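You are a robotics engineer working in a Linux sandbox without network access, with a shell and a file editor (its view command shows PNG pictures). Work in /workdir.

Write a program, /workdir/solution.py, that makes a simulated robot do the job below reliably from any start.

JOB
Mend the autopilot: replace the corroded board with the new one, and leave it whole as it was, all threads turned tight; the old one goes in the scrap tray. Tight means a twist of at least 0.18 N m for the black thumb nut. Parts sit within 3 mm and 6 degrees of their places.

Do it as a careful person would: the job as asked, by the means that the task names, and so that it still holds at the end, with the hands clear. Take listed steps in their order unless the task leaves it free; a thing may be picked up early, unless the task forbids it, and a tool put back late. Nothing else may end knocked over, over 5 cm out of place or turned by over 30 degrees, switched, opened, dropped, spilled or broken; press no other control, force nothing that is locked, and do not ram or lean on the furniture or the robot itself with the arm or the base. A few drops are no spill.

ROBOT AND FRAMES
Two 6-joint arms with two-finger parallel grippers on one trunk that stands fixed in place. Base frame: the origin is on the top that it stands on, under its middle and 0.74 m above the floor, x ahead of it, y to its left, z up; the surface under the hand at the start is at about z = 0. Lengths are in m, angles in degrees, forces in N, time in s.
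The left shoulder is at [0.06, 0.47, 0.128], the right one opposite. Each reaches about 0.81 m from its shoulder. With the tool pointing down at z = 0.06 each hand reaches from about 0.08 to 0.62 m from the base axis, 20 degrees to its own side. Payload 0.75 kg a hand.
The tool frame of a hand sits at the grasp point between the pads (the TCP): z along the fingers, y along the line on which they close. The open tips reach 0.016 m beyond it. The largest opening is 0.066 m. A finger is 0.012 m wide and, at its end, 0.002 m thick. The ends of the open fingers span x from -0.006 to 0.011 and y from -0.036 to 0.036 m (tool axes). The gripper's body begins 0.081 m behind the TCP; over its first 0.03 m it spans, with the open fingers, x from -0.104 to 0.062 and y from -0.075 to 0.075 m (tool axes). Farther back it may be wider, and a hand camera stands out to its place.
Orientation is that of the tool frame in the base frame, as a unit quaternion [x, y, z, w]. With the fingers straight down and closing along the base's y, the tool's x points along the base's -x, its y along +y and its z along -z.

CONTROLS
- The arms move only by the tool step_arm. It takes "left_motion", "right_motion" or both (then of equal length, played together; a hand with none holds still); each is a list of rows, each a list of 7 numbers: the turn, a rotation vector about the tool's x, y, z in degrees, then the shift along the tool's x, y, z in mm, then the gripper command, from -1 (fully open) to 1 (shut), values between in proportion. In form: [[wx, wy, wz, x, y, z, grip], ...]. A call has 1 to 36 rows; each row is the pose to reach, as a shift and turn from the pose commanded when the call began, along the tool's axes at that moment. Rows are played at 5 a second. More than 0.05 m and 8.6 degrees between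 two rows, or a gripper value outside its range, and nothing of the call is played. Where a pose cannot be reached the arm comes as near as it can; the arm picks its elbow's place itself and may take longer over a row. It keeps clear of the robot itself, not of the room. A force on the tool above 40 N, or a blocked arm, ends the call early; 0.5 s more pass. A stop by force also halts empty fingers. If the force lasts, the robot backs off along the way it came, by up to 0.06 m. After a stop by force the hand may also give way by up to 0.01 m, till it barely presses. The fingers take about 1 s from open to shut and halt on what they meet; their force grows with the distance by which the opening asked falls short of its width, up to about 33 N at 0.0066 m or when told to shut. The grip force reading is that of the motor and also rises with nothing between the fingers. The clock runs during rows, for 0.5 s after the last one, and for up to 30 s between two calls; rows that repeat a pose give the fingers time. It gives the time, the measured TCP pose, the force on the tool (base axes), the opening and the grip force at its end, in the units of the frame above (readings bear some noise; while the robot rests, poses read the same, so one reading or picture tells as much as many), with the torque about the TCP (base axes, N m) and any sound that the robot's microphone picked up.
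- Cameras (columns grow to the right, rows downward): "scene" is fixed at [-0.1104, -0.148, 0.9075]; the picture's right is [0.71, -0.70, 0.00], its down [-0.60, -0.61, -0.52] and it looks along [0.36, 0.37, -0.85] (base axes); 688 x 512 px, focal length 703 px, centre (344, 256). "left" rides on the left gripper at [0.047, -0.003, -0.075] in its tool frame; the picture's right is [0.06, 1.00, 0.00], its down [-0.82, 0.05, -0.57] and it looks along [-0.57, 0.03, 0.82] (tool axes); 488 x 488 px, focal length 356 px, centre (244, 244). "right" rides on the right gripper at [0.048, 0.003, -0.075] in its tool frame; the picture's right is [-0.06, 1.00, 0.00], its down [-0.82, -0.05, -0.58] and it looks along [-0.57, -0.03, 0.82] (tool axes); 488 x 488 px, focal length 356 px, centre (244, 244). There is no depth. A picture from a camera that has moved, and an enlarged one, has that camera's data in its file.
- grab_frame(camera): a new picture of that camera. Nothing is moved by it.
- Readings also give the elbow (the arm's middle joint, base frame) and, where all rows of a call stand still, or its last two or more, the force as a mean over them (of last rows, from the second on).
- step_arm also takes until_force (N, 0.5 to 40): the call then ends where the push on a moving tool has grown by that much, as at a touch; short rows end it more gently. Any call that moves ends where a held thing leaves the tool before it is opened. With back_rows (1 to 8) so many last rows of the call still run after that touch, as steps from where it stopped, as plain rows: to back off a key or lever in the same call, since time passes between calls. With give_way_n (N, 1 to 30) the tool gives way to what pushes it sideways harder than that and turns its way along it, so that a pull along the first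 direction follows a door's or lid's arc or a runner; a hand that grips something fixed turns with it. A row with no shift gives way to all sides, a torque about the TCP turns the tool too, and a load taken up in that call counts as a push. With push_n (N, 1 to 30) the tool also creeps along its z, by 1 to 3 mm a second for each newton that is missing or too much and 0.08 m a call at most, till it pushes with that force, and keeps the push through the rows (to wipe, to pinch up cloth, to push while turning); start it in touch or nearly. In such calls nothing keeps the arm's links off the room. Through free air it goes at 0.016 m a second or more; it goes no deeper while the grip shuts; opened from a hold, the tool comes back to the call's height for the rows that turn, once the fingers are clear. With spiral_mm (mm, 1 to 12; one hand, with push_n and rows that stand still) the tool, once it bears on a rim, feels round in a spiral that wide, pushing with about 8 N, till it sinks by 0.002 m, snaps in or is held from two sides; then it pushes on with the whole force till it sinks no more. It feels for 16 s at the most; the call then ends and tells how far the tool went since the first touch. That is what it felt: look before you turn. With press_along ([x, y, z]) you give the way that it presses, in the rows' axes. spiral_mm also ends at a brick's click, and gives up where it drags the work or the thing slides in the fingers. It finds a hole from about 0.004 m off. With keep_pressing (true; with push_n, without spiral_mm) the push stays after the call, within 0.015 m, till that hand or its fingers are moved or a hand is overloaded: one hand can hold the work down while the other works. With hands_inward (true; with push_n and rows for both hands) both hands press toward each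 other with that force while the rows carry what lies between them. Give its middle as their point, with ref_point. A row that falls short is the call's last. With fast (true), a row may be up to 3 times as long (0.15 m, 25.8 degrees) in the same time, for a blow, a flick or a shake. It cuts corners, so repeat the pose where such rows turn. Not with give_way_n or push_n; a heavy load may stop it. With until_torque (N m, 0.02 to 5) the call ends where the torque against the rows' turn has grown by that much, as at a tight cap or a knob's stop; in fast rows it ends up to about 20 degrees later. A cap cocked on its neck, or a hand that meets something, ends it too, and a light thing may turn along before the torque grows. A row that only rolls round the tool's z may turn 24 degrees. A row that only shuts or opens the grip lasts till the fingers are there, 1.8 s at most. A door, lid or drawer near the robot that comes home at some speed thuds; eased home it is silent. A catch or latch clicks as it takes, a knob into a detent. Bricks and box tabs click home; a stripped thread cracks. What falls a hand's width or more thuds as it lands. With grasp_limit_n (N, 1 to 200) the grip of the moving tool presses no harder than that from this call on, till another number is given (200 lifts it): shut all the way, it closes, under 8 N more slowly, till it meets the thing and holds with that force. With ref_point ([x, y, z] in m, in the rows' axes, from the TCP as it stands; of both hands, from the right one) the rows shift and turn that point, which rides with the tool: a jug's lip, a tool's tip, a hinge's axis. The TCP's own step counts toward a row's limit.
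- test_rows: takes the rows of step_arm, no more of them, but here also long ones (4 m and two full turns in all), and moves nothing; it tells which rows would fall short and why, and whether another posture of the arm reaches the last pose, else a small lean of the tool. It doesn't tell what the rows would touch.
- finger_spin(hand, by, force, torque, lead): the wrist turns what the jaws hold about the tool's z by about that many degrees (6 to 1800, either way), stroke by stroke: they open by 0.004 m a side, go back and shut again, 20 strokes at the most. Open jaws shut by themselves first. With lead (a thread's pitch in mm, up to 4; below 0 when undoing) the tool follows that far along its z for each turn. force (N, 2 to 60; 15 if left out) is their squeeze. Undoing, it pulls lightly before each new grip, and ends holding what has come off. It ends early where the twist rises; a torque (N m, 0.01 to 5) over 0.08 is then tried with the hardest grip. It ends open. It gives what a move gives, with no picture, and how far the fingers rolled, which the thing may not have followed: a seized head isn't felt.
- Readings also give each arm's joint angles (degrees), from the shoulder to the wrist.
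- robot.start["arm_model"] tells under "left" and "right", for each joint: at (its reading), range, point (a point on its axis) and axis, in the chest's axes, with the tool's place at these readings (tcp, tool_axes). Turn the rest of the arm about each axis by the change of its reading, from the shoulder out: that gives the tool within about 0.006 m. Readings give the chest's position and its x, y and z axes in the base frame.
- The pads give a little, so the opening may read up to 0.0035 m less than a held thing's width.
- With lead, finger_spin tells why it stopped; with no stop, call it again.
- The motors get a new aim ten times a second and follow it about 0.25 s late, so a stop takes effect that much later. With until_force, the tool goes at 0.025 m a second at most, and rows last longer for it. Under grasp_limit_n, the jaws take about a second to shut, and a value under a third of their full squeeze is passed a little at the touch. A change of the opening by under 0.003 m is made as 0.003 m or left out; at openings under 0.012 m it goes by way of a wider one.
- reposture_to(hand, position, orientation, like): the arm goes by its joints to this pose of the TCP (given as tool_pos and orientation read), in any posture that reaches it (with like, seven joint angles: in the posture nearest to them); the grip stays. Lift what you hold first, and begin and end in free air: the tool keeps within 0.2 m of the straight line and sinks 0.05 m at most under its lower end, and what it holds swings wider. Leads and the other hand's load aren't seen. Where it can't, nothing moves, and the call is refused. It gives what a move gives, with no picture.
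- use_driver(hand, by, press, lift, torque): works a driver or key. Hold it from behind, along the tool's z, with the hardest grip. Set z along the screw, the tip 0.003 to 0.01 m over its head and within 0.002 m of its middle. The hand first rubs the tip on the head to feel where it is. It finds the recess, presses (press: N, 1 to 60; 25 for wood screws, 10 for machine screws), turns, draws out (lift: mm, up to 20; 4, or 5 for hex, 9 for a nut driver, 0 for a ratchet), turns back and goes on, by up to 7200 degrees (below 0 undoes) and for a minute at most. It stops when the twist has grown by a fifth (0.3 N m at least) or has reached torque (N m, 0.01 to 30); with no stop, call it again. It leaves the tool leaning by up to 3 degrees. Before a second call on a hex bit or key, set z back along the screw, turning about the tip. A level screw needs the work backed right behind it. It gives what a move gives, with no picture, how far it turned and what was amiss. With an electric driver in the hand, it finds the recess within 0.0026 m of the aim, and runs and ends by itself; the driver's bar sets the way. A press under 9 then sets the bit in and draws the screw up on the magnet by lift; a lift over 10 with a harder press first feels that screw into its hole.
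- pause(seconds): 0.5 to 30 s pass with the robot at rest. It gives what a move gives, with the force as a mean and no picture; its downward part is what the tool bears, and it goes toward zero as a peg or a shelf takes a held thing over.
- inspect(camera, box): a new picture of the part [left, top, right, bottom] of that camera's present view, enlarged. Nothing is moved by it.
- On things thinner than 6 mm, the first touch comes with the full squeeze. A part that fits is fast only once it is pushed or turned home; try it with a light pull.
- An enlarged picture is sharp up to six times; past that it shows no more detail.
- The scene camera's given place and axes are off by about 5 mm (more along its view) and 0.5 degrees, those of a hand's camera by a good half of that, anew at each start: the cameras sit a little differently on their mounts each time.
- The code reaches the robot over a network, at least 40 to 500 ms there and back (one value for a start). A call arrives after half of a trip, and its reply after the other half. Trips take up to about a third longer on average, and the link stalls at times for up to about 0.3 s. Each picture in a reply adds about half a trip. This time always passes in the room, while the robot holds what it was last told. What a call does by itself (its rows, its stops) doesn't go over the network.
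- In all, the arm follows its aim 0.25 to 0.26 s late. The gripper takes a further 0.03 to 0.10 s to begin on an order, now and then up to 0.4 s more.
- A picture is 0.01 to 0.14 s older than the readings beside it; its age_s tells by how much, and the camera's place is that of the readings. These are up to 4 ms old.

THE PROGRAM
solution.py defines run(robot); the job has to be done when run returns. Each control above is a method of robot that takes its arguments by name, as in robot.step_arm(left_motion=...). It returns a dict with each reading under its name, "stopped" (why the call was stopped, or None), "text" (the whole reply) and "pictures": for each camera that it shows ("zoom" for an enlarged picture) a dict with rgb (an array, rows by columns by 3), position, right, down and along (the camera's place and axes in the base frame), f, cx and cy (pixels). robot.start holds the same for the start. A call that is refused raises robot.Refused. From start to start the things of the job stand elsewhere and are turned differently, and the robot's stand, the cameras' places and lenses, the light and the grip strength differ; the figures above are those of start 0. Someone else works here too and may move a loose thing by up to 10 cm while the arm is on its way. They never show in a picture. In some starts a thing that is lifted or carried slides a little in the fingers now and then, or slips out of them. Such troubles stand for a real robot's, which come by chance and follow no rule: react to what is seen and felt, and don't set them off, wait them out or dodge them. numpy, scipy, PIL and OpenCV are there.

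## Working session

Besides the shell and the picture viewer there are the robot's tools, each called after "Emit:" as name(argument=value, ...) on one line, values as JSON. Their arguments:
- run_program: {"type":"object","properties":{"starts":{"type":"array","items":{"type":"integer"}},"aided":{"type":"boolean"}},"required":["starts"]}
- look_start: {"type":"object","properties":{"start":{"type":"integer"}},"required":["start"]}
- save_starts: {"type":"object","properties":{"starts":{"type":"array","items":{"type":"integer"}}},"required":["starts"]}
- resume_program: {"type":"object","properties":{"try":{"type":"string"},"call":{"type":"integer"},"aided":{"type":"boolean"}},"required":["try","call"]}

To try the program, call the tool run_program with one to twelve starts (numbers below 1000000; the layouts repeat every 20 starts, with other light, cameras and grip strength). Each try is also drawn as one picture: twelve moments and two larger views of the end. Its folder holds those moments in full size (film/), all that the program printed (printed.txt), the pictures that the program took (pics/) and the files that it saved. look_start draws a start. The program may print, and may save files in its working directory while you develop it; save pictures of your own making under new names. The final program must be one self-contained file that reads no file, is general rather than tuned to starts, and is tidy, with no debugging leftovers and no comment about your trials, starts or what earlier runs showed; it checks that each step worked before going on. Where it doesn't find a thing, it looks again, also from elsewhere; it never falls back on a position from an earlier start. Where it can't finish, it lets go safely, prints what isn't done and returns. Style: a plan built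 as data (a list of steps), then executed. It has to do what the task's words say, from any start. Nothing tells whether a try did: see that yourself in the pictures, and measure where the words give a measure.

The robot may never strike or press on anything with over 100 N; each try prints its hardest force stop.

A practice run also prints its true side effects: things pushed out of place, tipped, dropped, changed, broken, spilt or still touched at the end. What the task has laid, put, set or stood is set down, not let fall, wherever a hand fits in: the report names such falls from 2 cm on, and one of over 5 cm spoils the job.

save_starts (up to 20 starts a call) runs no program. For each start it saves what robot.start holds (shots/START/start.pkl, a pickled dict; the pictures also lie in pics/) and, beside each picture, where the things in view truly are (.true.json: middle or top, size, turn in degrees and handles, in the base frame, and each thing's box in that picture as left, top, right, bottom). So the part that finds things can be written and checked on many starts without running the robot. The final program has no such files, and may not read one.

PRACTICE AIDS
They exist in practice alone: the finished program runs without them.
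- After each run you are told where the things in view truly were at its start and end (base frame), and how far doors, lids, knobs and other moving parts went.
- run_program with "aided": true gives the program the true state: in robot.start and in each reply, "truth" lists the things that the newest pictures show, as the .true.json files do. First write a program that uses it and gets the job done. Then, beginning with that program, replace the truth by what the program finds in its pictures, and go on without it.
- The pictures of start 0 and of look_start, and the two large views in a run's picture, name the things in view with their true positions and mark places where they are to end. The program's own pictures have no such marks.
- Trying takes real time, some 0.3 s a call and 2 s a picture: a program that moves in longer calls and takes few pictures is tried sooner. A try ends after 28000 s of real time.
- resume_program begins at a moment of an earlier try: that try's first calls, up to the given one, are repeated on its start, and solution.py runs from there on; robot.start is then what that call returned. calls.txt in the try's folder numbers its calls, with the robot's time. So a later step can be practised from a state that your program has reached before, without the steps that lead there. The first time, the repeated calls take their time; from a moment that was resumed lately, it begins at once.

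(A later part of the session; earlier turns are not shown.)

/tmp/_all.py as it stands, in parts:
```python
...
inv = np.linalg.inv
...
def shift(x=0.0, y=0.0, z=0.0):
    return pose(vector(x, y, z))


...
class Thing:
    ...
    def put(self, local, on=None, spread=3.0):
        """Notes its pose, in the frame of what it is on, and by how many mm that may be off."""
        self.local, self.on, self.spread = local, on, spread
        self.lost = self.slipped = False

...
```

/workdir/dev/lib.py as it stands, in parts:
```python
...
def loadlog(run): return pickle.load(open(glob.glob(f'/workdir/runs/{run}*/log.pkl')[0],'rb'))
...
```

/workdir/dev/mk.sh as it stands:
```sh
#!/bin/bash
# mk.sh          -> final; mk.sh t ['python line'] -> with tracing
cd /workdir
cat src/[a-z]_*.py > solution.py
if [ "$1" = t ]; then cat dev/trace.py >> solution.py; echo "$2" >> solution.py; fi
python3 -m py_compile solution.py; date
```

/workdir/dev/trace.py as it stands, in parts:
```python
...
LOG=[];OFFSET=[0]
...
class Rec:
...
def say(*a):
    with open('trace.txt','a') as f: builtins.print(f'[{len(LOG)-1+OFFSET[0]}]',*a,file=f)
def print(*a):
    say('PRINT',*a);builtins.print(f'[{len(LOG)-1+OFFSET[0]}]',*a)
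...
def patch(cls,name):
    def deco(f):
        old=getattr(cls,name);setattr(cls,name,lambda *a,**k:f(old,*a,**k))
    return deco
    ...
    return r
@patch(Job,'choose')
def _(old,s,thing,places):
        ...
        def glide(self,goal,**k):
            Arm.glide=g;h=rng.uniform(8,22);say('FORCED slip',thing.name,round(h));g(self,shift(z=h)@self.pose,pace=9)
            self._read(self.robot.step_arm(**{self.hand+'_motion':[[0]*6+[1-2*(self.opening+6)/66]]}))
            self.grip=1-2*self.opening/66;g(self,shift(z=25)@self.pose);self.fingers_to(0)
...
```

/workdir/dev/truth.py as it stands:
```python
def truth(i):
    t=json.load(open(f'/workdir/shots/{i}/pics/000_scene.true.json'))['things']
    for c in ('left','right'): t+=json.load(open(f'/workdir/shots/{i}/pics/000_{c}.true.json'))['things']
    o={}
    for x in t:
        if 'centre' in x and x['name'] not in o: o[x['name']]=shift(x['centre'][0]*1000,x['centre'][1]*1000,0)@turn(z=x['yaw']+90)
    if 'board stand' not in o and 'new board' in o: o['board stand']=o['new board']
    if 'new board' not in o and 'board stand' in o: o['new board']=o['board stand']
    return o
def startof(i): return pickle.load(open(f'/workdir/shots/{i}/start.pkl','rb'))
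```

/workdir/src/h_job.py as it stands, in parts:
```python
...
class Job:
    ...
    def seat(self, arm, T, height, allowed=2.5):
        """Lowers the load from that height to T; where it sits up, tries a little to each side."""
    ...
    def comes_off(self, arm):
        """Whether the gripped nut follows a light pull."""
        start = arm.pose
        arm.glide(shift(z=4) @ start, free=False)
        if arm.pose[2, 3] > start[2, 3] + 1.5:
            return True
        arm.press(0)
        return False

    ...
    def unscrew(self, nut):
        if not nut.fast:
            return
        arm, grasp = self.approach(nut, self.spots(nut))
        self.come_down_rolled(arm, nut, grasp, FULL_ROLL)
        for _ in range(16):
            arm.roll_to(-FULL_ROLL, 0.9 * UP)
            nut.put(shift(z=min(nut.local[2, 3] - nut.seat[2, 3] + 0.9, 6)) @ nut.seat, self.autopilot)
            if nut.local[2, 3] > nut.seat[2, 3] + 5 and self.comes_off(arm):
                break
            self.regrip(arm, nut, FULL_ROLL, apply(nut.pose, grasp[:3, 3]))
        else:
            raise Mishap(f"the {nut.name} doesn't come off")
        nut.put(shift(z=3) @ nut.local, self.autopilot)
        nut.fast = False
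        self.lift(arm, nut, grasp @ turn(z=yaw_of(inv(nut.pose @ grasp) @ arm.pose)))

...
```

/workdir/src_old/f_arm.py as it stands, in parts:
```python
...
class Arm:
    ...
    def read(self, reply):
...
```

```bash
cd /workdir && grep -n -B28 -A22 "come off" runs/031_start822*/trace.txt | cut -c1-150; cat > /tmp/a.py <<'E'
exec(open('/workdir/dev/lib.py').read())
L=loadlog('031_start822')
for i in range(1,len(L)):
    n,k,r=L[i]
    if 38<=i<=66 and n=='step_arm':
        rows=np.array(k['left_motion']);print(i,len(rows),rows[-1],np.array(r['left_tool_pos'])*1000,r['left_ft_force'],r['left_opening'])
E
python3 /tmp/a.py
```

```text
38 16 [  0.     0.   319.6   -0.56  -0.26   0.66  -0.15] [359.8  74.6 132. ] [2.0, -2.5, 1.4] 0.0381
39 1 [0. 0. 0. 0. 0. 0. 1.] [359.8  75.4 132. ] [0.9, -1.6, 1.8] 0.0267
40 16 [   0.     0.  -319.9    0.    -0.    -0.9    1. ] [359.   74.6 132.6] [3.6, -4.5, 2.3] 0.0266
41 4 [-0.25  0.13 -0.19  1.47 -0.97 -1.03  1.  ] [359.   74.7 132.6] [-0.7, 1.3, -1.3] 0.0266
42 5 [ 0.17  0.23  0.31 -0.54  2.5   0.36  1.  ] [359.   74.6 132.6] [0.0, -1.3, -1.8] 0.0266
43 1 [ 0.    0.    0.    0.    0.    0.   -0.15] [358.8  74.4 132.4] [3.2, -4.8, 1.6] 0.0377
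44 16 [  0.     0.   319.78  -1.14  -0.41   0.19  -0.15] [358.3  76.5 130.5] [3.1, -3.1, -0.6] 0.0377
45 1 [0. 0. 0. 0. 0. 0. 1.] [358.4  76.2 130.6] [1.0, -2.0, 0.3] 0.0267
46 16 [   0.      0.   -319.28    0.     -0.     -0.9     1.  ] [358.9  76.  131.3] [2.7, -1.8, -0.1] 0.0267
47 4 [-0.21 -0.49 -0.56  0.23 -2.46  1.61  1.  ] [358.9  76.1 131.3] [-3.1, 3.8, 0.4] 0.0267
48 5 [ 0.23  0.32  0.57 -0.51  2.49  0.37  1.  ] [358.9  76.  131.4] [-0.7, 1.2, -0.1] 0.0267
49 1 [ 0.    0.    0.    0.    0.    0.   -0.15] [358.9  76.  131.4] [-1.4, 1.5, -1.4] 0.0377
50 16 [  0.     0.   319.26  -0.24  -0.05  -0.74  -0.15] [359.1  77.4 131.1] [-0.7, 1.8, -1.7] 0.0377
51 1 [0. 0. 0. 0. 0. 0. 1.] [358.8  75.7 131.3] [3.6, -6.1, 1.1] 0.026
52 16 [   0.      0.   -319.59    0.     -0.     -0.9     1.  ] [358.7  75.1 131.9] [3.9, -4.8, 1.1] 0.026
53 4 [-0.1  -0.13 -0.17  1.57 -1.96  0.71  1.  ] [358.8  75.6 132.3] [-4.9, 5.0, 0.3] 0.026
54 5 [ 0.17  0.22  0.5  -0.86  2.29 -0.05  1.  ] [358.8  75.8 132.4] [-0.5, 1.1, 0.1] 0.026
55 1 [ 0.    0.    0.    0.    0.    0.   -0.15] [358.7  75.9 132.5] [0.0, -0.7, -0.8] 0.0379
56 16 [  0.     0.   319.46  -0.27  -0.18  -0.08  -0.15] [359.3  75.7 132.8] [2.6, -3.2, 1.6] 0.0379
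57 1 [0. 0. 0. 0. 0. 0. 1.] [359.2  75.7 132.7] [2.5, -4.3, 1.8] 0.0267
58 16 [   0.      0.   -319.89    0.01    0.     -0.9     1.  ] [358.4  75.4 133. ] [-0.2, -0.6, -0.2] 0.0267
59 4 [-0.16 -0.22 -0.55  0.79 -1.88 -0.06  1.  ] [358.7  75.4 133.5] [-3.5, 4.9, -0.6] 0.0267
60 5 [ 0.23  0.32  0.57 -0.35  2.25 -0.14  1.  ] [358.8  75.4 133.7] [-1.2, 1.8, 0.2] 0.0267
61 1 [ 0.    0.    0.    0.    0.    0.   -0.15] [358.8  75.4 133.7] [1.6, -2.0, 0.7] 0.0377
62 16 [  0.     0.   319.77  -0.58  -0.21   0.64  -0.15] [359.1  74.9 132. ] [5.1, -5.6, 1.5] 0.0377
63 1 [0. 0. 0. 0. 0. 0. 1.] [359.3  75.4 132. ] [1.6, -2.9, 0.2] 0.0267
64 16 [   0.      0.   -319.82    0.01    0.     -0.9     1.  ] [358.6  75.5 132.8] [0.7, -1.3, 0.8] 0.0267
65 4 [-0.17 -0.23 -0.36  0.87 -2.27  0.61  1.  ] [357.7  76.7 134.6] [-4.8, 7.0, -3.5] 0.0267
66 8 [  0.27   0.73  -0.07  -1.03   1.58 -51.48   1.  ] [357.9  77.9 175.1] [0.2, 0.0, -3.7] 0.0267
```

```bash
cd /workdir && python3 - <<'E'
p='src/h_job.py';s=open(p).read()
s=s.replace("arm.glide(shift(z=4) @ start, free=False)","arm.glide(shift(z=7) @ start, free=False)")
s=s.replace("""            if nut.local[2, 3] > nut.seat[2, 3] + 5 and self.comes_off(arm):
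                break
""","""            hold = inv(arm.pose) @ nut.pose
            if nut.local[2, 3] > nut.seat[2, 3] + 5 and self.comes_off(arm):
                break
""")
s=s.replace("nut.put(shift(z=3) @ nut.local, self.autopilot)\n        nut.fast = False","nut.put(inv(self.autopilot.pose) @ arm.pose @ hold, self.autopilot)\n        nut.fast = False")
open(p,'w').write(s)
p='dev/trace.py';s=open(p).read()
s=s.replace("@patch(Job,'choose')","""@patch(Job,'comes_off')
def _(old,s,arm):
    p=arm.pose;n=len(LOG);r=old(s,arm);q=LOG[n][2]
    say('  pull',r,'rise',np.array(q[arm.hand+'_tool_pos'])*1000-np.array(next(x[2] for x in LOG[n-1::-1] if 'left_tool_pos' in x[2])[arm.hand+'_tool_pos'])*1000,'force',q[arm.hand+'_ft_force']);return r
@patch(Job,'choose')""",1)
open(p,'w').write(s)
E
bash dev/mk.sh t ''; df -h /workdir | tail -1; du -sh runs
```

```text
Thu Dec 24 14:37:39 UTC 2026
/dev/vda        252G   15G   67G  19% /
13G	runs
```

Emit:
run_program(starts=[130,131,132,133,134,135,136,137,138,139,140,141])

```text
start 130: the program ran to its end; ended at 821 s after 359 calls; force stops 0; side effects: none; picture: runs/033_start130/film.png
truly, at the start (base frame, m): autopilot cover middle [0.36, 0.0, 0.07], turned -90.0 degrees; new board middle [0.32, -0.209, 0.038], turned -122.0 degrees; black thumb nut middle [0.36, 0.076, 0.112], turned -90.0 degrees; black thumb nut middle [0.36, -0.076, 0.112], turned -90.0 degrees; scrap tray top [0.337, 0.383, 0.004], turned -103.0 degrees; board stand middle [0.32, -0.209, 0.008], turned -122.0 degrees; leaflet middle [0.538, -0.008, 0.133], turned -95.0 degrees; scrap tray middle [0.337, 0.383, 0.018], turned -103.0 degrees
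truly, at the end (base frame, m): autopilot cover middle [0.36, -0.001, 0.07], turned -90.0 degrees; black thumb nut middle [0.36, 0.076, 0.112], turned -34.0 degrees; black thumb nut middle [0.36, -0.076, 0.112], turned -18.0 degrees; corroded board middle [0.337, 0.383, 0.037], turned -163.0 degrees; scrap tray top [0.338, 0.383, 0.004], turned -103.0 degrees; scrap tray middle [0.338, 0.383, 0.018], turned -103.0 degrees; board stand middle [0.319, -0.21, 0.008], turned -122.0 degrees

start 131: the program ran to its end; ended at 828 s after 351 calls; force stops 0; side effects: none; picture: runs/033_start131/film.png
truly, at the start (base frame, m): autopilot cover middle [0.26, -0.05, 0.07], turned -90.0 degrees; new board middle [0.167, -0.295, 0.038], turned -53.0 degrees; black thumb nut middle [0.26, 0.026, 0.112], turned -90.0 degrees; black thumb nut middle [0.26, -0.126, 0.112], turned -90.0 degrees; scrap tray top [0.259, 0.256, 0.004], turned -110.0 degrees; leaflet middle [0.53, 0.078, 0.133], turned -109.0 degrees; scrap tray middle [0.259, 0.256, 0.018], turned -110.0 degrees; board stand middle [0.167, -0.295, 0.008], turned -53.0 degrees
truly, at the end (base frame, m): autopilot cover middle [0.26, -0.05, 0.07], turned -90.0 degrees; black thumb nut middle [0.26, 0.026, 0.112], turned -83.0 degrees; black thumb nut middle [0.26, -0.126, 0.112], turned -22.0 degrees; corroded board middle [0.262, 0.249, 0.037], turned 176.0 degrees; scrap tray top [0.259, 0.256, 0.004], turned -110.0 degrees; scrap tray middle [0.259, 0.256, 0.018], turned -110.0 degrees; board stand middle [0.166, -0.295, 0.008], turned -53.0 degrees
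[288]   the left nut isn't where it was

start 132: the program ran to its end; ended at 869 s after 348 calls; force stops 0; side effects: none; picture: runs/033_start132/film.png
truly, at the start (base frame, m): autopilot cover middle [0.31, 0.0, 0.07], turned -90.0 degrees; new board middle [0.148, -0.216, 0.038], turned -96.0 degrees; black thumb nut middle [0.31, 0.076, 0.112], turned -90.0 degrees; black thumb nut middle [0.31, -0.076, 0.112], turned -90.0 degrees; scrap tray top [0.22, 0.231, 0.004], turned -92.0 degrees; scrap tray middle [0.22, 0.231, 0.018], turned -92.0 degrees; board stand middle [0.148, -0.216, 0.008], turned -96.0 degrees; leaflet middle [0.555, -0.021, 0.133], turned -110.0 degrees
truly, at the end (base frame, m): autopilot cover middle [0.31, 0.0, 0.07], turned -90.0 degrees; black thumb nut middle [0.31, 0.076, 0.112], turned -72.0 degrees; black thumb nut middle [0.31, -0.076, 0.112], turned -72.0 degrees; corroded board middle [0.224, 0.227, 0.037], turned -92.0 degrees; scrap tray top [0.221, 0.23, 0.004], turned -92.0 degrees; scrap tray middle [0.221, 0.23, 0.018], turned -92.0 degrees; board stand middle [0.148, -0.216, 0.008], turned -96.0 degrees

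start 133: the program ran to its end; ended at 807 s after 343 calls; force stops 0; side effects: none; picture: runs/033_start133/film.png
truly, at the start (base frame, m): autopilot cover middle [0.36, 0.0, 0.07], turned -90.0 degrees; new board middle [0.198, -0.177, 0.038], turned -72.0 degrees; black thumb nut middle [0.36, 0.076, 0.112], turned -90.0 degrees; black thumb nut middle [0.36, -0.076, 0.112], turned -90.0 degrees; scrap tray top [0.161, 0.21, 0.004], turned -102.0 degrees; board stand middle [0.198, -0.177, 0.008], turned -72.0 degrees; scrap tray middle [0.161, 0.21, 0.018], turned -102.0 degrees; leaflet middle [0.6, -0.137, 0.133], turned -107.0 degrees
truly, at the end (base frame, m): autopilot cover middle [0.36, 0.0, 0.07], turned -90.0 degrees; black thumb nut middle [0.36, 0.076, 0.112], turned 52.0 degrees; black thumb nut middle [0.36, -0.076, 0.112], turned 155.0 degrees; corroded board middle [0.164, 0.207, 0.037], turned -102.0 degrees; scrap tray top [0.162, 0.209, 0.004], turned -102.0 degrees; scrap tray middle [0.162, 0.209, 0.018], turned -102.0 degrees; board stand middle [0.198, -0.177, 0.008], turned -72.0 degrees

start 134: the program ran to its end; ended at 854 s after 355 calls; force stops 0; side effects: none; picture: runs/033_start134/film.png
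truly, at the start (base frame, m): autopilot cover middle [0.31, 0.15, 0.07], turned -90.0 degrees; new board middle [0.361, -0.025, 0.038], turned -95.0 degrees; black thumb nut middle [0.31, 0.226, 0.112], turned -90.0 degrees; black thumb nut middle [0.31, 0.074, 0.112], turned -90.0 degrees; scrap tray top [0.313, 0.49, 0.004], turned -64.0 degrees; scrap tray middle [0.313, 0.49, 0.018], turned -64.0 degrees; leaflet middle [0.587, 0.193, 0.133], turned -85.0 degrees
truly, at the end (base frame, m): autopilot cover middle [0.31, 0.151, 0.07], turned -90.0 degrees; black thumb nut middle [0.31, 0.226, 0.112], turned 55.0 degrees; black thumb nut middle [0.31, 0.074, 0.112], turned -47.0 degrees; corroded board middle [0.314, 0.492, 0.037], turned -154.0 degrees; scrap tray top [0.313, 0.49, 0.004], turned -64.0 degrees; scrap tray middle [0.313, 0.49, 0.018], turned -64.0 degrees; leaflet middle [0.587, 0.193, 0.133], turned -85.0 degrees

start 135: the program ran to its end; ended at 809 s after 343 calls; force stops 0; side effects: none; picture: runs/033_start135/film.png
truly, at the start (base frame, m): autopilot cover middle [0.36, 0.05, 0.07], turned -90.0 degrees; new board middle [0.366, -0.162, 0.038], turned -99.0 degrees; black thumb nut middle [0.36, 0.126, 0.112], turned -90.0 degrees; black thumb nut middle [0.36, -0.026, 0.112], turned -90.0 degrees; scrap tray top [0.234, 0.302, 0.004], turned -113.0 degrees; board stand middle [0.366, -0.162, 0.008], turned -99.0 degrees; scrap tray middle [0.234, 0.302, 0.018], turned -113.0 degrees; leaflet middle [0.614, 0.133, 0.133], turned -81.0 degrees
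truly, at the end (base frame, m): autopilot cover middle [0.36, 0.05, 0.07], turned -90.0 degrees; black thumb nut middle [0.36, 0.126, 0.112], turned -39.0 degrees; black thumb nut middle [0.36, -0.026, 0.112], turned -20.0 degrees; corroded board middle [0.233, 0.301, 0.037], turned -68.0 degrees; scrap tray top [0.234, 0.302, 0.004], turned -113.0 degrees; scrap tray middle [0.234, 0.302, 0.018], turned -113.0 degrees; board stand middle [0.366, -0.164, 0.008], turned -100.0 degrees

start 136: the program ran to its end; ended at 895 s after 387 calls; force stops 0; side effects: none; picture: runs/033_start136/film.png
truly, at the start (base frame, m): autopilot cover middle [0.21, 0.0, 0.07], turned -90.0 degrees; new board middle [0.28, -0.262, 0.038], turned -61.0 degrees; black thumb nut middle [0.21, 0.076, 0.112], turned -90.0 degrees; black thumb nut middle [0.21, -0.076, 0.112], turned -90.0 degrees; scrap tray top [0.182, 0.235, 0.004], turned -129.0 degrees; leaflet middle [0.437, 0.121, 0.133], turned -104.0 degrees; board stand middle [0.28, -0.262, 0.008], turned -61.0 degrees; scrap tray middle [0.182, 0.235, 0.018], turned -129.0 degrees
truly, at the end (base frame, m): autopilot cover middle [0.211, 0.0, 0.07], turned -90.0 degrees; black thumb nut middle [0.21, 0.076, 0.112], turned -24.0 degrees; black thumb nut middle [0.21, -0.076, 0.112], turned 25.0 degrees; corroded board middle [0.183, 0.235, 0.037], turned -83.0 degrees; scrap tray top [0.183, 0.235, 0.004], turned -128.0 degrees; board stand middle [0.28, -0.263, 0.008], turned -61.0 degrees; scrap tray middle [0.183, 0.235, 0.018], turned -128.0 degrees; leaflet middle [0.437, 0.121, 0.133], turned -104.0 degrees
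[195]   the bar isn't where it was

start 137: the program ran to its end; ended at 864 s after 367 calls; force stops 0; side effects: none; picture: runs/033_start137/film.png
truly, at the start (base frame, m): autopilot cover middle [0.21, 0.0, 0.07], turned -90.0 degrees; new board middle [0.267, -0.186, 0.038], turned -52.0 degrees; black thumb nut middle [0.21, 0.076, 0.112], turned -90.0 degrees; black thumb nut middle [0.21, -0.076, 0.112], turned -90.0 degrees; scrap tray top [0.12, 0.226, 0.004], turned -51.0 degrees; board stand middle [0.267, -0.186, 0.008], turned -52.0 degrees; leaflet middle [0.48, -0.019, 0.133], turned -85.0 degrees; scrap tray middle [0.12, 0.226, 0.018], turned -51.0 degrees
truly, at the end (base frame, m): autopilot cover middle [0.21, -0.001, 0.07], turned -90.0 degrees; black thumb nut middle [0.21, 0.076, 0.112], turned 36.0 degrees; black thumb nut middle [0.21, -0.076, 0.112], turned -68.0 degrees; corroded board middle [0.12, 0.226, 0.037], turned -96.0 degrees; scrap tray top [0.12, 0.226, 0.004], turned -51.0 degrees; board stand middle [0.267, -0.187, 0.008], turned -52.0 degrees; scrap tray middle [0.12, 0.226, 0.018], turned -51.0 degrees

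start 138: the program ran to its end; ended at 856 s after 357 calls; force stops 0; side effects: none; picture: runs/033_start138/film.png
truly, at the start (base frame, m): autopilot cover middle [0.36, 0.05, 0.07], turned -90.0 degrees; new board middle [0.301, -0.197, 0.038], turned -113.0 degrees; black thumb nut middle [0.36, 0.126, 0.112], turned -90.0 degrees; black thumb nut middle [0.36, -0.026, 0.112], turned -90.0 degrees; scrap tray top [0.223, 0.274, 0.004], turned -54.0 degrees; scrap tray middle [0.223, 0.274, 0.018], turned -54.0 degrees; board stand middle [0.301, -0.197, 0.008], turned -113.0 degrees; leaflet middle [0.613, 0.097, 0.133], turned -95.0 degrees
truly, at the end (base frame, m): autopilot cover middle [0.359, 0.05, 0.07], turned -90.0 degrees; black thumb nut middle [0.36, 0.126, 0.112], turned -37.0 degrees; black thumb nut middle [0.36, -0.026, 0.112], turned -17.0 degrees; corroded board middle [0.223, 0.27, 0.037], turned 142.0 degrees; scrap tray top [0.224, 0.274, 0.004], turned -54.0 degrees; scrap tray middle [0.224, 0.274, 0.018], turned -54.0 degrees; board stand middle [0.301, -0.199, 0.008], turned -113.0 degrees

start 139: the program ran to its end; ended at 855 s after 342 calls; force stops 0; side effects: none; picture: runs/033_start139/film.png
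truly, at the start (base frame, m): autopilot cover middle [0.36, -0.05, 0.07], turned -90.0 degrees; new board middle [0.21, -0.249, 0.038], turned -75.0 degrees; black thumb nut middle [0.36, 0.026, 0.112], turned -90.0 degrees; black thumb nut middle [0.36, -0.126, 0.112], turned -90.0 degrees; scrap tray top [0.349, 0.328, 0.004], turned -91.0 degrees; board stand middle [0.21, -0.249, 0.008], turned -75.0 degrees; leaflet middle [0.584, 0.006, 0.133], turned -77.0 degrees; scrap tray middle [0.349, 0.328, 0.018], turned -91.0 degrees
truly, at the end (base frame, m): autopilot cover middle [0.361, -0.049, 0.07], turned -90.0 degrees; black thumb nut middle [0.36, 0.026, 0.112], turned -68.0 degrees; black thumb nut middle [0.36, -0.126, 0.112], turned 152.0 degrees; corroded board middle [0.352, 0.328, 0.037], turned -76.0 degrees; scrap tray top [0.35, 0.328, 0.004], turned -92.0 degrees; scrap tray middle [0.35, 0.328, 0.018], turned -92.0 degrees; board stand middle [0.209, -0.248, 0.008], turned -75.0 degrees
[50]   the left nut slipped out of the fingers

start 140: the program ran to its end; ended at 808 s after 359 calls; force stops 0; side effects: none; picture: runs/033_start140/film.png
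truly, at the start (base frame, m): autopilot cover middle [0.36, 0.05, 0.07], turned -90.0 degrees; new board middle [0.283, -0.166, 0.038], turned -73.0 degrees; black thumb nut middle [0.36, 0.126, 0.112], turned -90.0 degrees; black thumb nut middle [0.36, -0.026, 0.112], turned -90.0 degrees; scrap tray top [0.276, 0.384, 0.004], turned -70.0 degrees; board stand middle [0.283, -0.166, 0.008], turned -73.0 degrees; scrap tray middle [0.276, 0.384, 0.018], turned -70.0 degrees; leaflet middle [0.602, 0.049, 0.133], turned -109.0 degrees
truly, at the end (base frame, m): autopilot cover middle [0.361, 0.049, 0.07], turned -90.0 degrees; black thumb nut middle [0.36, 0.126, 0.112], turned 52.0 degrees; black thumb nut middle [0.36, -0.026, 0.112], turned 14.0 degrees; corroded board middle [0.274, 0.382, 0.037], turned -40.0 degrees; scrap tray top [0.277, 0.384, 0.004], turned -70.0 degrees; scrap tray middle [0.277, 0.384, 0.018], turned -70.0 degrees; board stand middle [0.283, -0.166, 0.008], turned -73.0 degrees
[113]   the cover slipped out of the fingers

start 141: the program ran to its end; ended at 838 s after 383 calls; force stops 0; side effects: none; picture: runs/033_start141/film.png
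truly, at the start (base frame, m): autopilot cover middle [0.31, 0.0, 0.07], turned -90.0 degrees; new board middle [0.241, -0.271, 0.038], turned -101.0 degrees; black thumb nut middle [0.31, 0.076, 0.112], turned -90.0 degrees; black thumb nut middle [0.31, -0.076, 0.112], turned -90.0 degrees; scrap tray top [0.133, 0.239, 0.004], turned -66.0 degrees; leaflet middle [0.52, -0.122, 0.133], turned -77.0 degrees; board stand middle [0.241, -0.271, 0.008], turned -101.0 degrees; scrap tray middle [0.133, 0.239, 0.018], turned -66.0 degrees
truly, at the end (base frame, m): autopilot cover middle [0.31, -0.001, 0.07], turned -90.0 degrees; black thumb nut middle [0.31, 0.076, 0.112], turned -40.0 degrees; black thumb nut middle [0.31, -0.076, 0.112], turned -50.0 degrees; corroded board middle [0.133, 0.237, 0.037], turned -97.0 degrees; scrap tray top [0.133, 0.239, 0.004], turned -66.0 degrees; board stand middle [0.241, -0.271, 0.008], turned -101.0 degrees; scrap tray middle [0.133, 0.239, 0.018], turned -66.0 degrees; leaflet middle [0.52, -0.122, 0.133], turned -77.0 degrees
```

```bash
cd /workdir && sed -n 14,50p runs/033_start139/trace.txt | cut -c1-190; echo; grep -h "pull" runs/033_*/trace.txt | awk '{print $3, $0}' | sed 's/.*pull//' | sort | awk '{print}' | cut -c1-70 | column -c 200 | head -50; grep -c DONE runs/033*/trace.txt | tr '\n' ' '
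```

```text
[8]   bearings left True 0.77,0.74/362 [-2.  -1.7  1.5 -0.   0.1  0.2] at [334.1  53.2 213.6]
[11]   bearings left True 0.69,0.67/373 [ 0.3 -0.2  0.1  0.   0.1 -0.1] at [357.6  24.7 150.8]
[18]   roll -160 twist -0.12 op 26.7 [357.5  24.5 125.9]
[22]   roll -159 twist -0.13 op 26.7 [357.5  25.  126.1]
[26]   roll -160 twist -0.12 op 26.0 [357.7  23.3 127. ]
[30]   roll -159 twist -0.07 op 26.7 [357.9  23.7 126.6]
[34]   roll -159 twist -0.13 op 26.2 [357.8  24.  127.9]
[38]   roll -159 twist -0.12 op 26.6 [357.4  25.4 128. ]
[40]   pull False rise [0.  0.  0.1] force [-4.4, 6.8, -18.4]
[44]   roll -159 twist -0.05 op 26.7 [357.8  23.2 132.8]
[45]   pull True rise [-0.5 -0.6 11.8] force [-0.5, 0.5, -3.4]
[45]   lift left nut miss [ 0.5 -1.1  3.3 -0.2 -0.5  0. ] op 26.7
[46] STEP 2 lay the left nut aside t 126.6 wall 187
[49]   hold left nut 0.65,0.60/67 0.69,0.63/72 [ 0.  -0.1 -0.7 -0.1  0.  -0. ] 
[49]   bearings left False  [0. 0. 0. 0. 0. 0.] at [190.7 -28.6  66.2]
[50]     ! ['stopped in row 9 (left hand): the held thing left the tool; the commanded pose is now the measured one']
[50] PRINT   the left nut slipped out of the fingers
[56]   bearings right True 0.73,0.64/290 [-1.7  4.9 -6.  -0.3 -0.5 -0. ] at [169.7 -91.7 283.5]
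[56]   fallen back left nut False 
[56]   find left nut right True 0.87,0.75/29 agr 1.00 [189.4 -29.9   0. ] 120 moved [0.2 0.5 0.1] 
[56] STEP 3 undo the right nut t 160.7 wall 223
[57]   choose right nut right lean 0 yaw 90
[59]   bearings right True 0.73,0.72/321 [ 2.1 -0.7  2.5  0.2  0.   0. ] at [ 358.9 -129.3  218.1]
[62]   bearings right True 0.64,0.61/340 [ 0.2 -0.3 -0.1  0.   0.  -0.1] at [ 356.  -128.7  148.3]
[68]   roll -160 twist -0.13 op 26.2 [ 357.1 -126.6  124.6]
[72]   roll -159 twist -0.10 op 26.3 [ 357.5 -126.7  125.7]
[76]   roll -159 twist -0.15 op 26.7 [ 356.6 -127.   126.8]
[80]   roll -160 twist -0.13 op 26.0 [ 356.5 -126.9  127.9]
[84]   roll -160 twist -0.10 op 26.7 [ 357.1 -126.8  128.9]
[88]   roll -159 twist -0.12 op 26.2 [ 357.1 -126.6  129.6]
[90]   pull False rise [ 0.1 -0.2  0.2] force [-2.9, -1.5, -21.1]
[94]   roll -160 twist -0.09 op 26.3 [ 356.8 -126.9  129.7]
[95]   pull True rise [ 1.3 -0.6  8. ] force [1.0, 1.1, -3.5]
[95]   lift right nut miss [ 0.   0.7  0.2  0.6 -0.1  0. ] op 26.3
[96] STEP 4 lay the right nut aside t 259.0 wall 321
[99]   hold right nut 0.67,0.57/75 0.68,0.59/76 [ 0.2 -0.1  0.5 -0.1  0.   0. ] 
[99]   bearings right False  [ 0.  0.  0.  0. -0.  0.] at [ 369.  -270.9   63.7]

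runs/033_start130/trace.txt:1 runs/033_start131/trace.txt:1 runs/033_start132/trace.txt:1 runs/033_start133/trace.txt:1 runs/033_start134/trace.txt:1 runs/033_start135/trace.txt:1 runs/033_start136/trace.txt:1 runs/033_start137/trace.txt:1 runs/033_start138/trace.txt:1 runs/033_start139/trace.txt:1 runs/033_start140/trace.txt:1 runs/033_start141/trace.txt:1 bash: column: command not found
```

```bash
cd /workdir && grep -B6 -A12 "slipped" runs/033_start140/trace.txt | cut -c1-220
```

```text
[102] STEP 5 lift off the cover t 246.9 wall 312
[103]   choose cover left lean 20 yaw -90
[106]   bearings left True 0.85,0.78/253 [ 0.1 -0.1  0.2 -0.1  0.   0.1] at [339.7  71.1 210.5]
[109]   bearings left True 0.83,0.72/279 [-1.  -0.3 -0.4  0.1 -0.6 -0.2] at [341.3  41.4 152.6]
[112]   lift cover miss [-1.1  2.3 -3.5  0.3  0.2 -0. ] op 13.5
[113]     ! ['stopped in row 8 (left hand): the held thing left the tool; the commanded pose is now the measured one']
[113] PRINT   the cover slipped out of the fingers
[116]   bearings left False 0.29,0.19/205 [ 0.  0.  0.  0.  0. -0.] at [301.3  96.9 292.8]
[116]   fallen back cover True 0.87,0.83/247 autopilot [ 0.6  0.3 16.4] [ 0.1 -0.3  0.1] 
[116]   choose cover left lean 20 yaw -90
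[118]   bearings left True 0.87,0.77/259 [ 0.1  0.2  0.3  0.   0.1 -0.1] at [342.1  73.3 208.9]
[121]   bearings left True 0.83,0.75/278 [-0.2  0.   0.3 -0.  -0.3  0. ] at [340.4  41.4 154.8]
[123]   lift cover miss [-0.5  0.5 -2.7  0.3  0.2 -0.2] op 13.5
[126]   hold cover 0.79,0.69/261 [ 1.2  0.3  4.8 -0.2 -0.  -0.2] 
[126]   bearings left False  [ 0.  0.  0. -0.  0.  0.] at [458.9 451.9 150.2]
[128]   lower from [-0.8 -1.7 46.2 -0.1 -0.4 -0.4] to [ 0.1  0.8  0.9  0.  -0.3  0.4] push 8.6
[133]   find cover left True 0.92,0.86/313 agr 1.00 [460.7 451.2   0. ] 0 moved [0.7 1.2 0.4] 
[133] STEP 6 lift off the bar t 314.6 wall 373
[134]   choose bar left lean 10 yaw -90
```

```bash
cd /workdir && cat > dev/pulls.py <<'E'
import re,glob,sys,numpy as np
R={'True':[],'False':[]}
for f in sum((glob.glob(f'/workdir/runs/{a}*/trace.txt') for a in sys.argv[1:]),[]):
    for l in open(f):
        m=re.search(r'pull (\w+) rise \[(.*?)\] force \[(.*?)\]',l)
        if m: R[m[1]].append((float(m[2].split()[2]),float(m[3].split(',')[2])))
for k,v in R.items():
    v=np.array(v);print(k,len(v),'rise',np.round(np.sort(v[:,0])[[0,1,2,len(v)//2,-3,-2,-1]],1),'force',np.sort(v[:,1])[[0,1,2,len(v)//2,-3,-2,-1]])
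E
python3 dev/pulls.py 033; python3 - <<'E'
exec(open('/workdir/dev/lib.py').read())
L=loadlog('033_start139')
for i in (49,50,51):
    n,k,r=L[i];print(n,np.array(k.get('left_motion',[0]))[...,-4:]);print(r['text'][:700])
E
```

```text
True 24 rise [ 6.   6.   6.   7.3  9.1  9.2 11.8] force [-4.5 -4.5 -4.3 -3.5 -2.6 -2.  -1.3]
False 48 rise [-0.1  0.   0.   0.2  0.3  0.3  1.2] force [-24.7 -24.  -23.7 -19.3  -9.5  -9.   -7.5]
grab_frame [0]
taken
step_arm [[-0.08 -0.05  1.67  1.  ]
 [-0.23 -0.12  4.94  1.  ]
 [-0.47 -0.24  9.85  1.  ]
 [-0.71 -0.35 14.75  1.  ]
 [-0.94 -0.46 19.66  1.  ]
 [-1.18 -0.57 24.57  1.  ]
 [-1.42 -0.69 29.47  1.  ]
 [-1.65 -0.8  34.38  1.  ]
 [-1.89 -0.92 39.28  1.  ]
 [-2.13 -1.03 44.19  1.  ]
 [-2.28 -1.11 47.46  1.  ]
 [-2.36 -1.15 49.1   1.  ]
 [-2.36 -1.15 49.1   1.  ]]
time: 141.6
left_tool_pos: [0.1921, -0.0324, 0.0318]
left_orientation: [0.933, 0.358, 0.023, 0.007]
left_ft_force: [0.5, -0.7, 2.2]
left_torque: [0.04, -0.03, -0.01]
left_opening: 0.0
left_gripper_force: 25.7
left_joint angles: [76.3, 38.4, 0.0, 70.1, -2.9, 71.1, -60.8]
left_elbow: [0.1149, 0.2441, 0.3261]
right_tool_pos: [0.2667, -0.4122, 0.2899]
right_orientation: [-0.706, 0.708, 0.001, 0.0]
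right_ft_force: [0.5, 0.8, 0.3]
right_torque: [0.0, 0.0, -0.01]
right_opening: 0.0659
right_gripper_force: 0.1
right_joint angles: [15.5, -26.0, 0.0, 103.3, 0.0, 102.7, -74.5]
right_elbow: [-0.015, -0.491, 0.4241]
left joints allow a turn about the tool's z of: [110.0, -230.0]
chest position: [-0.0001,
step_arm [[  0.17   1.5   -3.52   1.  ]
 [  0.32   3.04  -7.07   1.  ]
 [  0.46   4.34 -10.11   1.  ]
 [  0.46   4.34 -10.11   1.  ]
 [  0.46   4.34 -10.11   1.  ]]
time: 143.4
left_tool_pos: [0.1926, -0.0347, 0.0337]
left_orientation: [0.933, 0.359, 0.022, 0.012]
left_ft_force: [1.5, -7.6, -2.2]
left_mean force: [1.05, -5.09, -1.83]
left_torque: [0.07, 0.07, -0.03]
left_opening: 0.0
left_gripper_force: 26.1
left_joint angles: [76.3, 38.4, 0.0, 69.7, -2.8, 70.9, -60.8]
left_elbow: [0.1149, 0.2441, 0.3261]
right_tool_pos: [0.2667, -0.4122, 0.2899]
right_orientation: [-0.706, 0.708, 0.001, 0.0]
right_ft_force: [0.1, 0.4, 0.4]
right_mean force: [0.18, -0.02, -0.22]
right_torque: [-0.03, 0.0, 0.0]
right_opening: 0.0659
right_gripper_force: 0.1
right_joint angles: [15.5, -26.0, 0.0, 103.3, 0.0, 102.7, -74.5]
right_elbow: [-0.015, -0.491, 0.4241]
left joints 
```

```bash
cd /workdir && sed -i 's/if arm.pose\[2, 3\] > start\[2, 3\] + 1.5:/if arm.pose[2, 3] > start[2, 3] + 3:/' src/h_job.py && grep -n "start\[2, 3\]" src/h_job.py && rm -rf runs/00* runs/01* && du -sh runs && bash dev/mk.sh t ''
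```

```text
285:        if arm.pose[2, 3] > start[2, 3] + 3:
13G	runs
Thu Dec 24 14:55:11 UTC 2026
```

Emit:
run_program(starts=[142,143,144,145,146,147,148,149,150,151,152,153])

```text
start 142: the program ran to its end; ended at 814 s after 371 calls; force stops 0; side effects: none; picture: runs/034_start142/film.png
truly, at the start (base frame, m): autopilot cover middle [0.36, 0.0, 0.07], turned -90.0 degrees; new board middle [0.339, -0.262, 0.038], turned -82.0 degrees; black thumb nut middle [0.36, 0.076, 0.112], turned -90.0 degrees; black thumb nut middle [0.36, -0.076, 0.112], turned -90.0 degrees; scrap tray top [0.38, 0.314, 0.004], turned -67.0 degrees; board stand middle [0.339, -0.262, 0.008], turned -82.0 degrees; scrap tray middle [0.38, 0.314, 0.018], turned -67.0 degrees; leaflet middle [0.666, 0.104, 0.133], turned -97.0 degrees
truly, at the end (base frame, m): autopilot cover middle [0.36, -0.001, 0.07], turned -90.0 degrees; black thumb nut middle [0.36, 0.076, 0.112], turned 56.0 degrees; black thumb nut middle [0.36, -0.076, 0.112], turned -88.0 degrees; corroded board middle [0.381, 0.313, 0.037], turned -67.0 degrees; scrap tray top [0.382, 0.313, 0.004], turned -67.0 degrees; scrap tray middle [0.382, 0.313, 0.018], turned -67.0 degrees; board stand middle [0.339, -0.262, 0.008], turned -82.0 degrees

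start 143: the program ran to its end; ended at 879 s after 356 calls; force stops 0; side effects: none; picture: runs/034_start143/film.png
truly, at the start (base frame, m): autopilot cover middle [0.31, 0.0, 0.07], turned -90.0 degrees; new board middle [0.175, -0.212, 0.038], turned -115.0 degrees; black thumb nut middle [0.31, 0.076, 0.112], turned -90.0 degrees; black thumb nut middle [0.31, -0.076, 0.112], turned -90.0 degrees; scrap tray top [0.153, 0.261, 0.004], turned -97.0 degrees; board stand middle [0.175, -0.212, 0.008], turned -115.0 degrees; scrap tray middle [0.153, 0.261, 0.018], turned -97.0 degrees; leaflet middle [0.572, -0.051, 0.133], turned -89.0 degrees
truly, at the end (base frame, m): autopilot cover middle [0.309, -0.001, 0.07], turned -90.0 degrees; black thumb nut middle [0.31, 0.076, 0.112], turned 43.0 degrees; black thumb nut middle [0.31, -0.076, 0.112], turned 7.0 degrees; corroded board middle [0.153, 0.261, 0.037], turned 129.0 degrees; scrap tray top [0.153, 0.261, 0.004], turned -97.0 degrees; scrap tray middle [0.153, 0.261, 0.018], turned -97.0 degrees; board stand middle [0.175, -0.212, 0.008], turned -115.0 degrees

start 144: the program ran to its end; ended at 844 s after 361 calls; force stops 0; side effects: none; picture: runs/034_start144/film.png
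truly, at the start (base frame, m): autopilot cover middle [0.36, 0.05, 0.07], turned -90.0 degrees; new board middle [0.288, -0.207, 0.038], turned -73.0 degrees; black thumb nut middle [0.36, 0.126, 0.112], turned -90.0 degrees; black thumb nut middle [0.36, -0.026, 0.112], turned -90.0 degrees; scrap tray top [0.247, 0.332, 0.004], turned -119.0 degrees; board stand middle [0.288, -0.207, 0.008], turned -73.0 degrees; scrap tray middle [0.247, 0.332, 0.018], turned -119.0 degrees; leaflet middle [0.587, 0.12, 0.133], turned -103.0 degrees
truly, at the end (base frame, m): autopilot cover middle [0.36, 0.049, 0.07], turned -90.0 degrees; black thumb nut middle [0.36, 0.126, 0.112], turned -37.0 degrees; black thumb nut middle [0.36, -0.026, 0.112], turned 20.0 degrees; corroded board middle [0.245, 0.329, 0.037], turned -45.0 degrees; scrap tray top [0.247, 0.332, 0.004], turned -119.0 degrees; scrap tray middle [0.247, 0.332, 0.018], turned -119.0 degrees; board stand middle [0.288, -0.207, 0.008], turned -73.0 degrees

start 145: the program ran to its end; ended at 867 s after 359 calls; force stops 0; side effects: none; picture: runs/034_start145/film.png
truly, at the start (base frame, m): autopilot cover middle [0.36, 0.15, 0.07], turned -90.0 degrees; new board middle [0.271, -0.071, 0.038], turned -75.0 degrees; black thumb nut middle [0.36, 0.226, 0.112], turned -90.0 degrees; black thumb nut middle [0.36, 0.074, 0.112], turned -90.0 degrees; scrap tray top [0.253, 0.368, 0.004], turned -116.0 degrees; scrap tray middle [0.253, 0.368, 0.018], turned -116.0 degrees; leaflet middle [0.672, 0.186, 0.133], turned -82.0 degrees
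truly, at the end (base frame, m): autopilot cover middle [0.36, 0.15, 0.07], turned -90.0 degrees; black thumb nut middle [0.36, 0.226, 0.112], turned -33.0 degrees; black thumb nut middle [0.36, 0.074, 0.112], turned -42.0 degrees; corroded board middle [0.253, 0.369, 0.037], turned 170.0 degrees; scrap tray top [0.253, 0.368, 0.004], turned -116.0 degrees; scrap tray middle [0.253, 0.368, 0.018], turned -116.0 degrees; board stand middle [0.271, -0.071, 0.008], turned -75.0 degrees

start 146: the program ran to its end; ended at 864 s after 373 calls; force stops 0; side effects: none; picture: runs/034_start146/film.png
truly, at the start (base frame, m): autopilot cover middle [0.31, 0.0, 0.07], turned -90.0 degrees; new board middle [0.238, -0.185, 0.038], turned -120.0 degrees; black thumb nut middle [0.31, 0.076, 0.112], turned -90.0 degrees; black thumb nut middle [0.31, -0.076, 0.112], turned -90.0 degrees; scrap tray top [0.214, 0.227, 0.004], turned -79.0 degrees; board stand middle [0.238, -0.185, 0.008], turned -120.0 degrees; scrap tray middle [0.214, 0.227, 0.018], turned -79.0 degrees; leaflet middle [0.584, -0.098, 0.133], turned -95.0 degrees
truly, at the end (base frame, m): autopilot cover middle [0.311, -0.001, 0.07], turned -90.0 degrees; black thumb nut middle [0.31, 0.076, 0.112], turned -107.0 degrees; black thumb nut middle [0.31, -0.076, 0.112], turned 13.0 degrees; corroded board middle [0.203, 0.234, 0.01], turned 147.0 degrees; scrap tray top [0.214, 0.227, 0.004], turned -79.0 degrees; scrap tray middle [0.214, 0.227, 0.018], turned -79.0 degrees; board stand middle [0.238, -0.186, 0.008], turned -120.0 degrees
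[130]   the bar slipped out of the fingers

start 147: the program ran to its end; ended at 862 s after 342 calls; force stops 0; side effects: none; picture: runs/034_start147/film.png
truly, at the start (base frame, m): autopilot cover middle [0.21, -0.1, 0.07], turned -90.0 degrees; new board middle [0.05, -0.274, 0.038], turned -83.0 degrees; black thumb nut middle [0.21, -0.024, 0.112], turned -90.0 degrees; black thumb nut middle [0.21, -0.176, 0.112], turned -90.0 degrees; scrap tray top [0.187, 0.279, 0.004], turned -102.0 degrees; leaflet middle [0.472, -0.099, 0.133], turned -78.0 degrees; scrap tray middle [0.187, 0.279, 0.018], turned -102.0 degrees; board stand middle [0.05, -0.274, 0.008], turned -83.0 degrees
truly, at the end (base frame, m): autopilot cover middle [0.21, -0.101, 0.07], turned -90.0 degrees; black thumb nut middle [0.21, -0.024, 0.112], turned 33.0 degrees; black thumb nut middle [0.21, -0.176, 0.112], turned -104.0 degrees; corroded board middle [0.189, 0.279, 0.037], turned -72.0 degrees; scrap tray top [0.187, 0.278, 0.004], turned -102.0 degrees; scrap tray middle [0.187, 0.278, 0.018], turned -102.0 degrees; board stand middle [0.05, -0.273, 0.008], turned -84.0 degrees; leaflet middle [0.472, -0.099, 0.133], turned -78.0 degrees

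start 148: the program ran to its end; ended at 797 s after 351 calls; force stops 0; side effects: none; picture: runs/034_start148/film.png
truly, at the start (base frame, m): autopilot cover middle [0.31, 0.0, 0.07], turned -90.0 degrees; new board middle [0.155, -0.147, 0.038], turned -71.0 degrees; black thumb nut middle [0.31, 0.076, 0.112], turned -90.0 degrees; black thumb nut middle [0.31, -0.076, 0.112], turned -90.0 degrees; scrap tray top [0.097, 0.251, 0.004], turned -95.0 degrees; board stand middle [0.155, -0.147, 0.008], turned -71.0 degrees; scrap tray middle [0.097, 0.251, 0.018], turned -95.0 degrees; leaflet middle [0.583, 0.085, 0.133], turned -96.0 degrees
truly, at the end (base frame, m): autopilot cover middle [0.31, -0.001, 0.07], turned -90.0 degrees; black thumb nut middle [0.31, 0.076, 0.112], turned -76.0 degrees; black thumb nut middle [0.31, -0.076, 0.112], turned -48.0 degrees; corroded board middle [0.096, 0.252, 0.037], turned 116.0 degrees; scrap tray top [0.097, 0.251, 0.004], turned -95.0 degrees; scrap tray middle [0.097, 0.251, 0.018], turned -95.0 degrees; board stand middle [0.156, -0.148, 0.008], turned -71.0 degrees

start 149: the program ran to its end; ended at 794 s after 346 calls; force stops 0; side effects: none; picture: runs/034_start149/film.png
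truly, at the start (base frame, m): autopilot cover middle [0.31, 0.0, 0.07], turned -90.0 degrees; new board middle [0.306, -0.288, 0.038], turned -122.0 degrees; black thumb nut middle [0.31, 0.076, 0.112], turned -90.0 degrees; black thumb nut middle [0.31, -0.076, 0.112], turned -90.0 degrees; scrap tray top [0.279, 0.352, 0.004], turned -111.0 degrees; leaflet middle [0.569, 0.094, 0.133], turned -97.0 degrees; board stand middle [0.306, -0.288, 0.008], turned -122.0 degrees; scrap tray middle [0.279, 0.352, 0.018], turned -111.0 degrees
truly, at the end (base frame, m): autopilot cover middle [0.31, -0.001, 0.07], turned -90.0 degrees; black thumb nut middle [0.31, 0.076, 0.112], turned -74.0 degrees; black thumb nut middle [0.31, -0.076, 0.112], turned -173.0 degrees; corroded board middle [0.279, 0.351, 0.037], turned -50.0 degrees; scrap tray top [0.279, 0.352, 0.004], turned -111.0 degrees; scrap tray middle [0.279, 0.352, 0.018], turned -111.0 degrees; board stand middle [0.306, -0.288, 0.008], turned -122.0 degrees

start 150: the program ran to its end; ended at 829 s after 353 calls; force stops 0; side effects: none; picture: runs/034_start150/film.png
truly, at the start (base frame, m): autopilot cover middle [0.36, 0.0, 0.07], turned -90.0 degrees; new board middle [0.32, -0.209, 0.038], turned -122.0 degrees; black thumb nut middle [0.36, 0.076, 0.112], turned -90.0 degrees; black thumb nut middle [0.36, -0.076, 0.112], turned -90.0 degrees; scrap tray top [0.337, 0.383, 0.004], turned -103.0 degrees; board stand middle [0.32, -0.209, 0.008], turned -122.0 degrees; leaflet middle [0.538, -0.008, 0.133], turned -95.0 degrees; scrap tray middle [0.337, 0.383, 0.018], turned -103.0 degrees
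truly, at the end (base frame, m): autopilot cover middle [0.36, 0.0, 0.07], turned -90.0 degrees; black thumb nut middle [0.36, 0.076, 0.112], turned -38.0 degrees; black thumb nut middle [0.36, -0.076, 0.112], turned -84.0 degrees; corroded board middle [0.338, 0.383, 0.037], turned -163.0 degrees; scrap tray top [0.338, 0.383, 0.004], turned -103.0 degrees; scrap tray middle [0.338, 0.383, 0.018], turned -103.0 degrees; board stand middle [0.319, -0.21, 0.008], turned -122.0 degrees

start 151: the program ran to its end; ended at 832 s after 350 calls; force stops 0; side effects: none; picture: runs/034_start151/film.png
truly, at the start (base frame, m): autopilot cover middle [0.26, -0.05, 0.07], turned -90.0 degrees; new board middle [0.167, -0.295, 0.038], turned -53.0 degrees; black thumb nut middle [0.26, 0.026, 0.112], turned -90.0 degrees; black thumb nut middle [0.26, -0.126, 0.112], turned -90.0 degrees; scrap tray top [0.259, 0.256, 0.004], turned -110.0 degrees; leaflet middle [0.53, 0.078, 0.133], turned -109.0 degrees; scrap tray middle [0.259, 0.256, 0.018], turned -110.0 degrees; board stand middle [0.167, -0.295, 0.008], turned -53.0 degrees
truly, at the end (base frame, m): autopilot cover middle [0.26, -0.049, 0.07], turned -90.0 degrees; black thumb nut middle [0.26, 0.026, 0.112], turned -52.0 degrees; black thumb nut middle [0.26, -0.126, 0.112], turned 20.0 degrees; corroded board middle [0.263, 0.254, 0.037], turned 176.0 degrees; scrap tray top [0.26, 0.254, 0.004], turned -110.0 degrees; board stand middle [0.166, -0.296, 0.008], turned -53.0 degrees; scrap tray middle [0.26, 0.254, 0.018], turned -110.0 degrees

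start 152: the program ran to its end; ended at 799 s after 354 calls; force stops 0; side effects: none; picture: runs/034_start152/film.png
truly, at the start (base frame, m): autopilot cover middle [0.31, 0.0, 0.07], turned -90.0 degrees; new board middle [0.148, -0.216, 0.038], turned -96.0 degrees; black thumb nut middle [0.31, 0.076, 0.112], turned -90.0 degrees; black thumb nut middle [0.31, -0.076, 0.112], turned -90.0 degrees; scrap tray top [0.22, 0.231, 0.004], turned -92.0 degrees; scrap tray middle [0.22, 0.231, 0.018], turned -92.0 degrees; board stand middle [0.148, -0.216, 0.008], turned -96.0 degrees; leaflet middle [0.555, -0.021, 0.133], turned -110.0 degrees
truly, at the end (base frame, m): autopilot cover middle [0.311, 0.001, 0.07], turned -90.0 degrees; black thumb nut middle [0.31, 0.076, 0.112], turned -45.0 degrees; black thumb nut middle [0.31, -0.076, 0.112], turned 14.0 degrees; corroded board middle [0.221, 0.229, 0.037], turned -92.0 degrees; scrap tray top [0.221, 0.23, 0.004], turned -92.0 degrees; scrap tray middle [0.221, 0.23, 0.018], turned -92.0 degrees; board stand middle [0.148, -0.215, 0.008], turned -96.0 degrees

start 153: the program ran to its end; ended at 862 s after 361 calls; force stops 0; side effects: none; picture: runs/034_start153/film.png
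truly, at the start (base frame, m): autopilot cover middle [0.36, 0.0, 0.07], turned -90.0 degrees; new board middle [0.198, -0.177, 0.038], turned -72.0 degrees; black thumb nut middle [0.36, 0.076, 0.112], turned -90.0 degrees; black thumb nut middle [0.36, -0.076, 0.112], turned -90.0 degrees; scrap tray top [0.162, 0.209, 0.004], turned -102.0 degrees; board stand middle [0.198, -0.177, 0.008], turned -72.0 degrees; scrap tray middle [0.162, 0.209, 0.018], turned -102.0 degrees; leaflet middle [0.6, -0.137, 0.133], turned -107.0 degrees
truly, at the end (base frame, m): autopilot cover middle [0.36, 0.0, 0.07], turned -90.0 degrees; black thumb nut middle [0.36, 0.076, 0.112], turned -38.0 degrees; black thumb nut middle [0.36, -0.076, 0.112], turned 155.0 degrees; corroded board middle [0.164, 0.207, 0.037], turned -102.0 degrees; scrap tray top [0.162, 0.208, 0.004], turned -102.0 degrees; board stand middle [0.198, -0.177, 0.008], turned -72.0 degrees; scrap tray middle [0.162, 0.208, 0.018], turned -102.0 degrees
[166]   the stand isn't where it was
```

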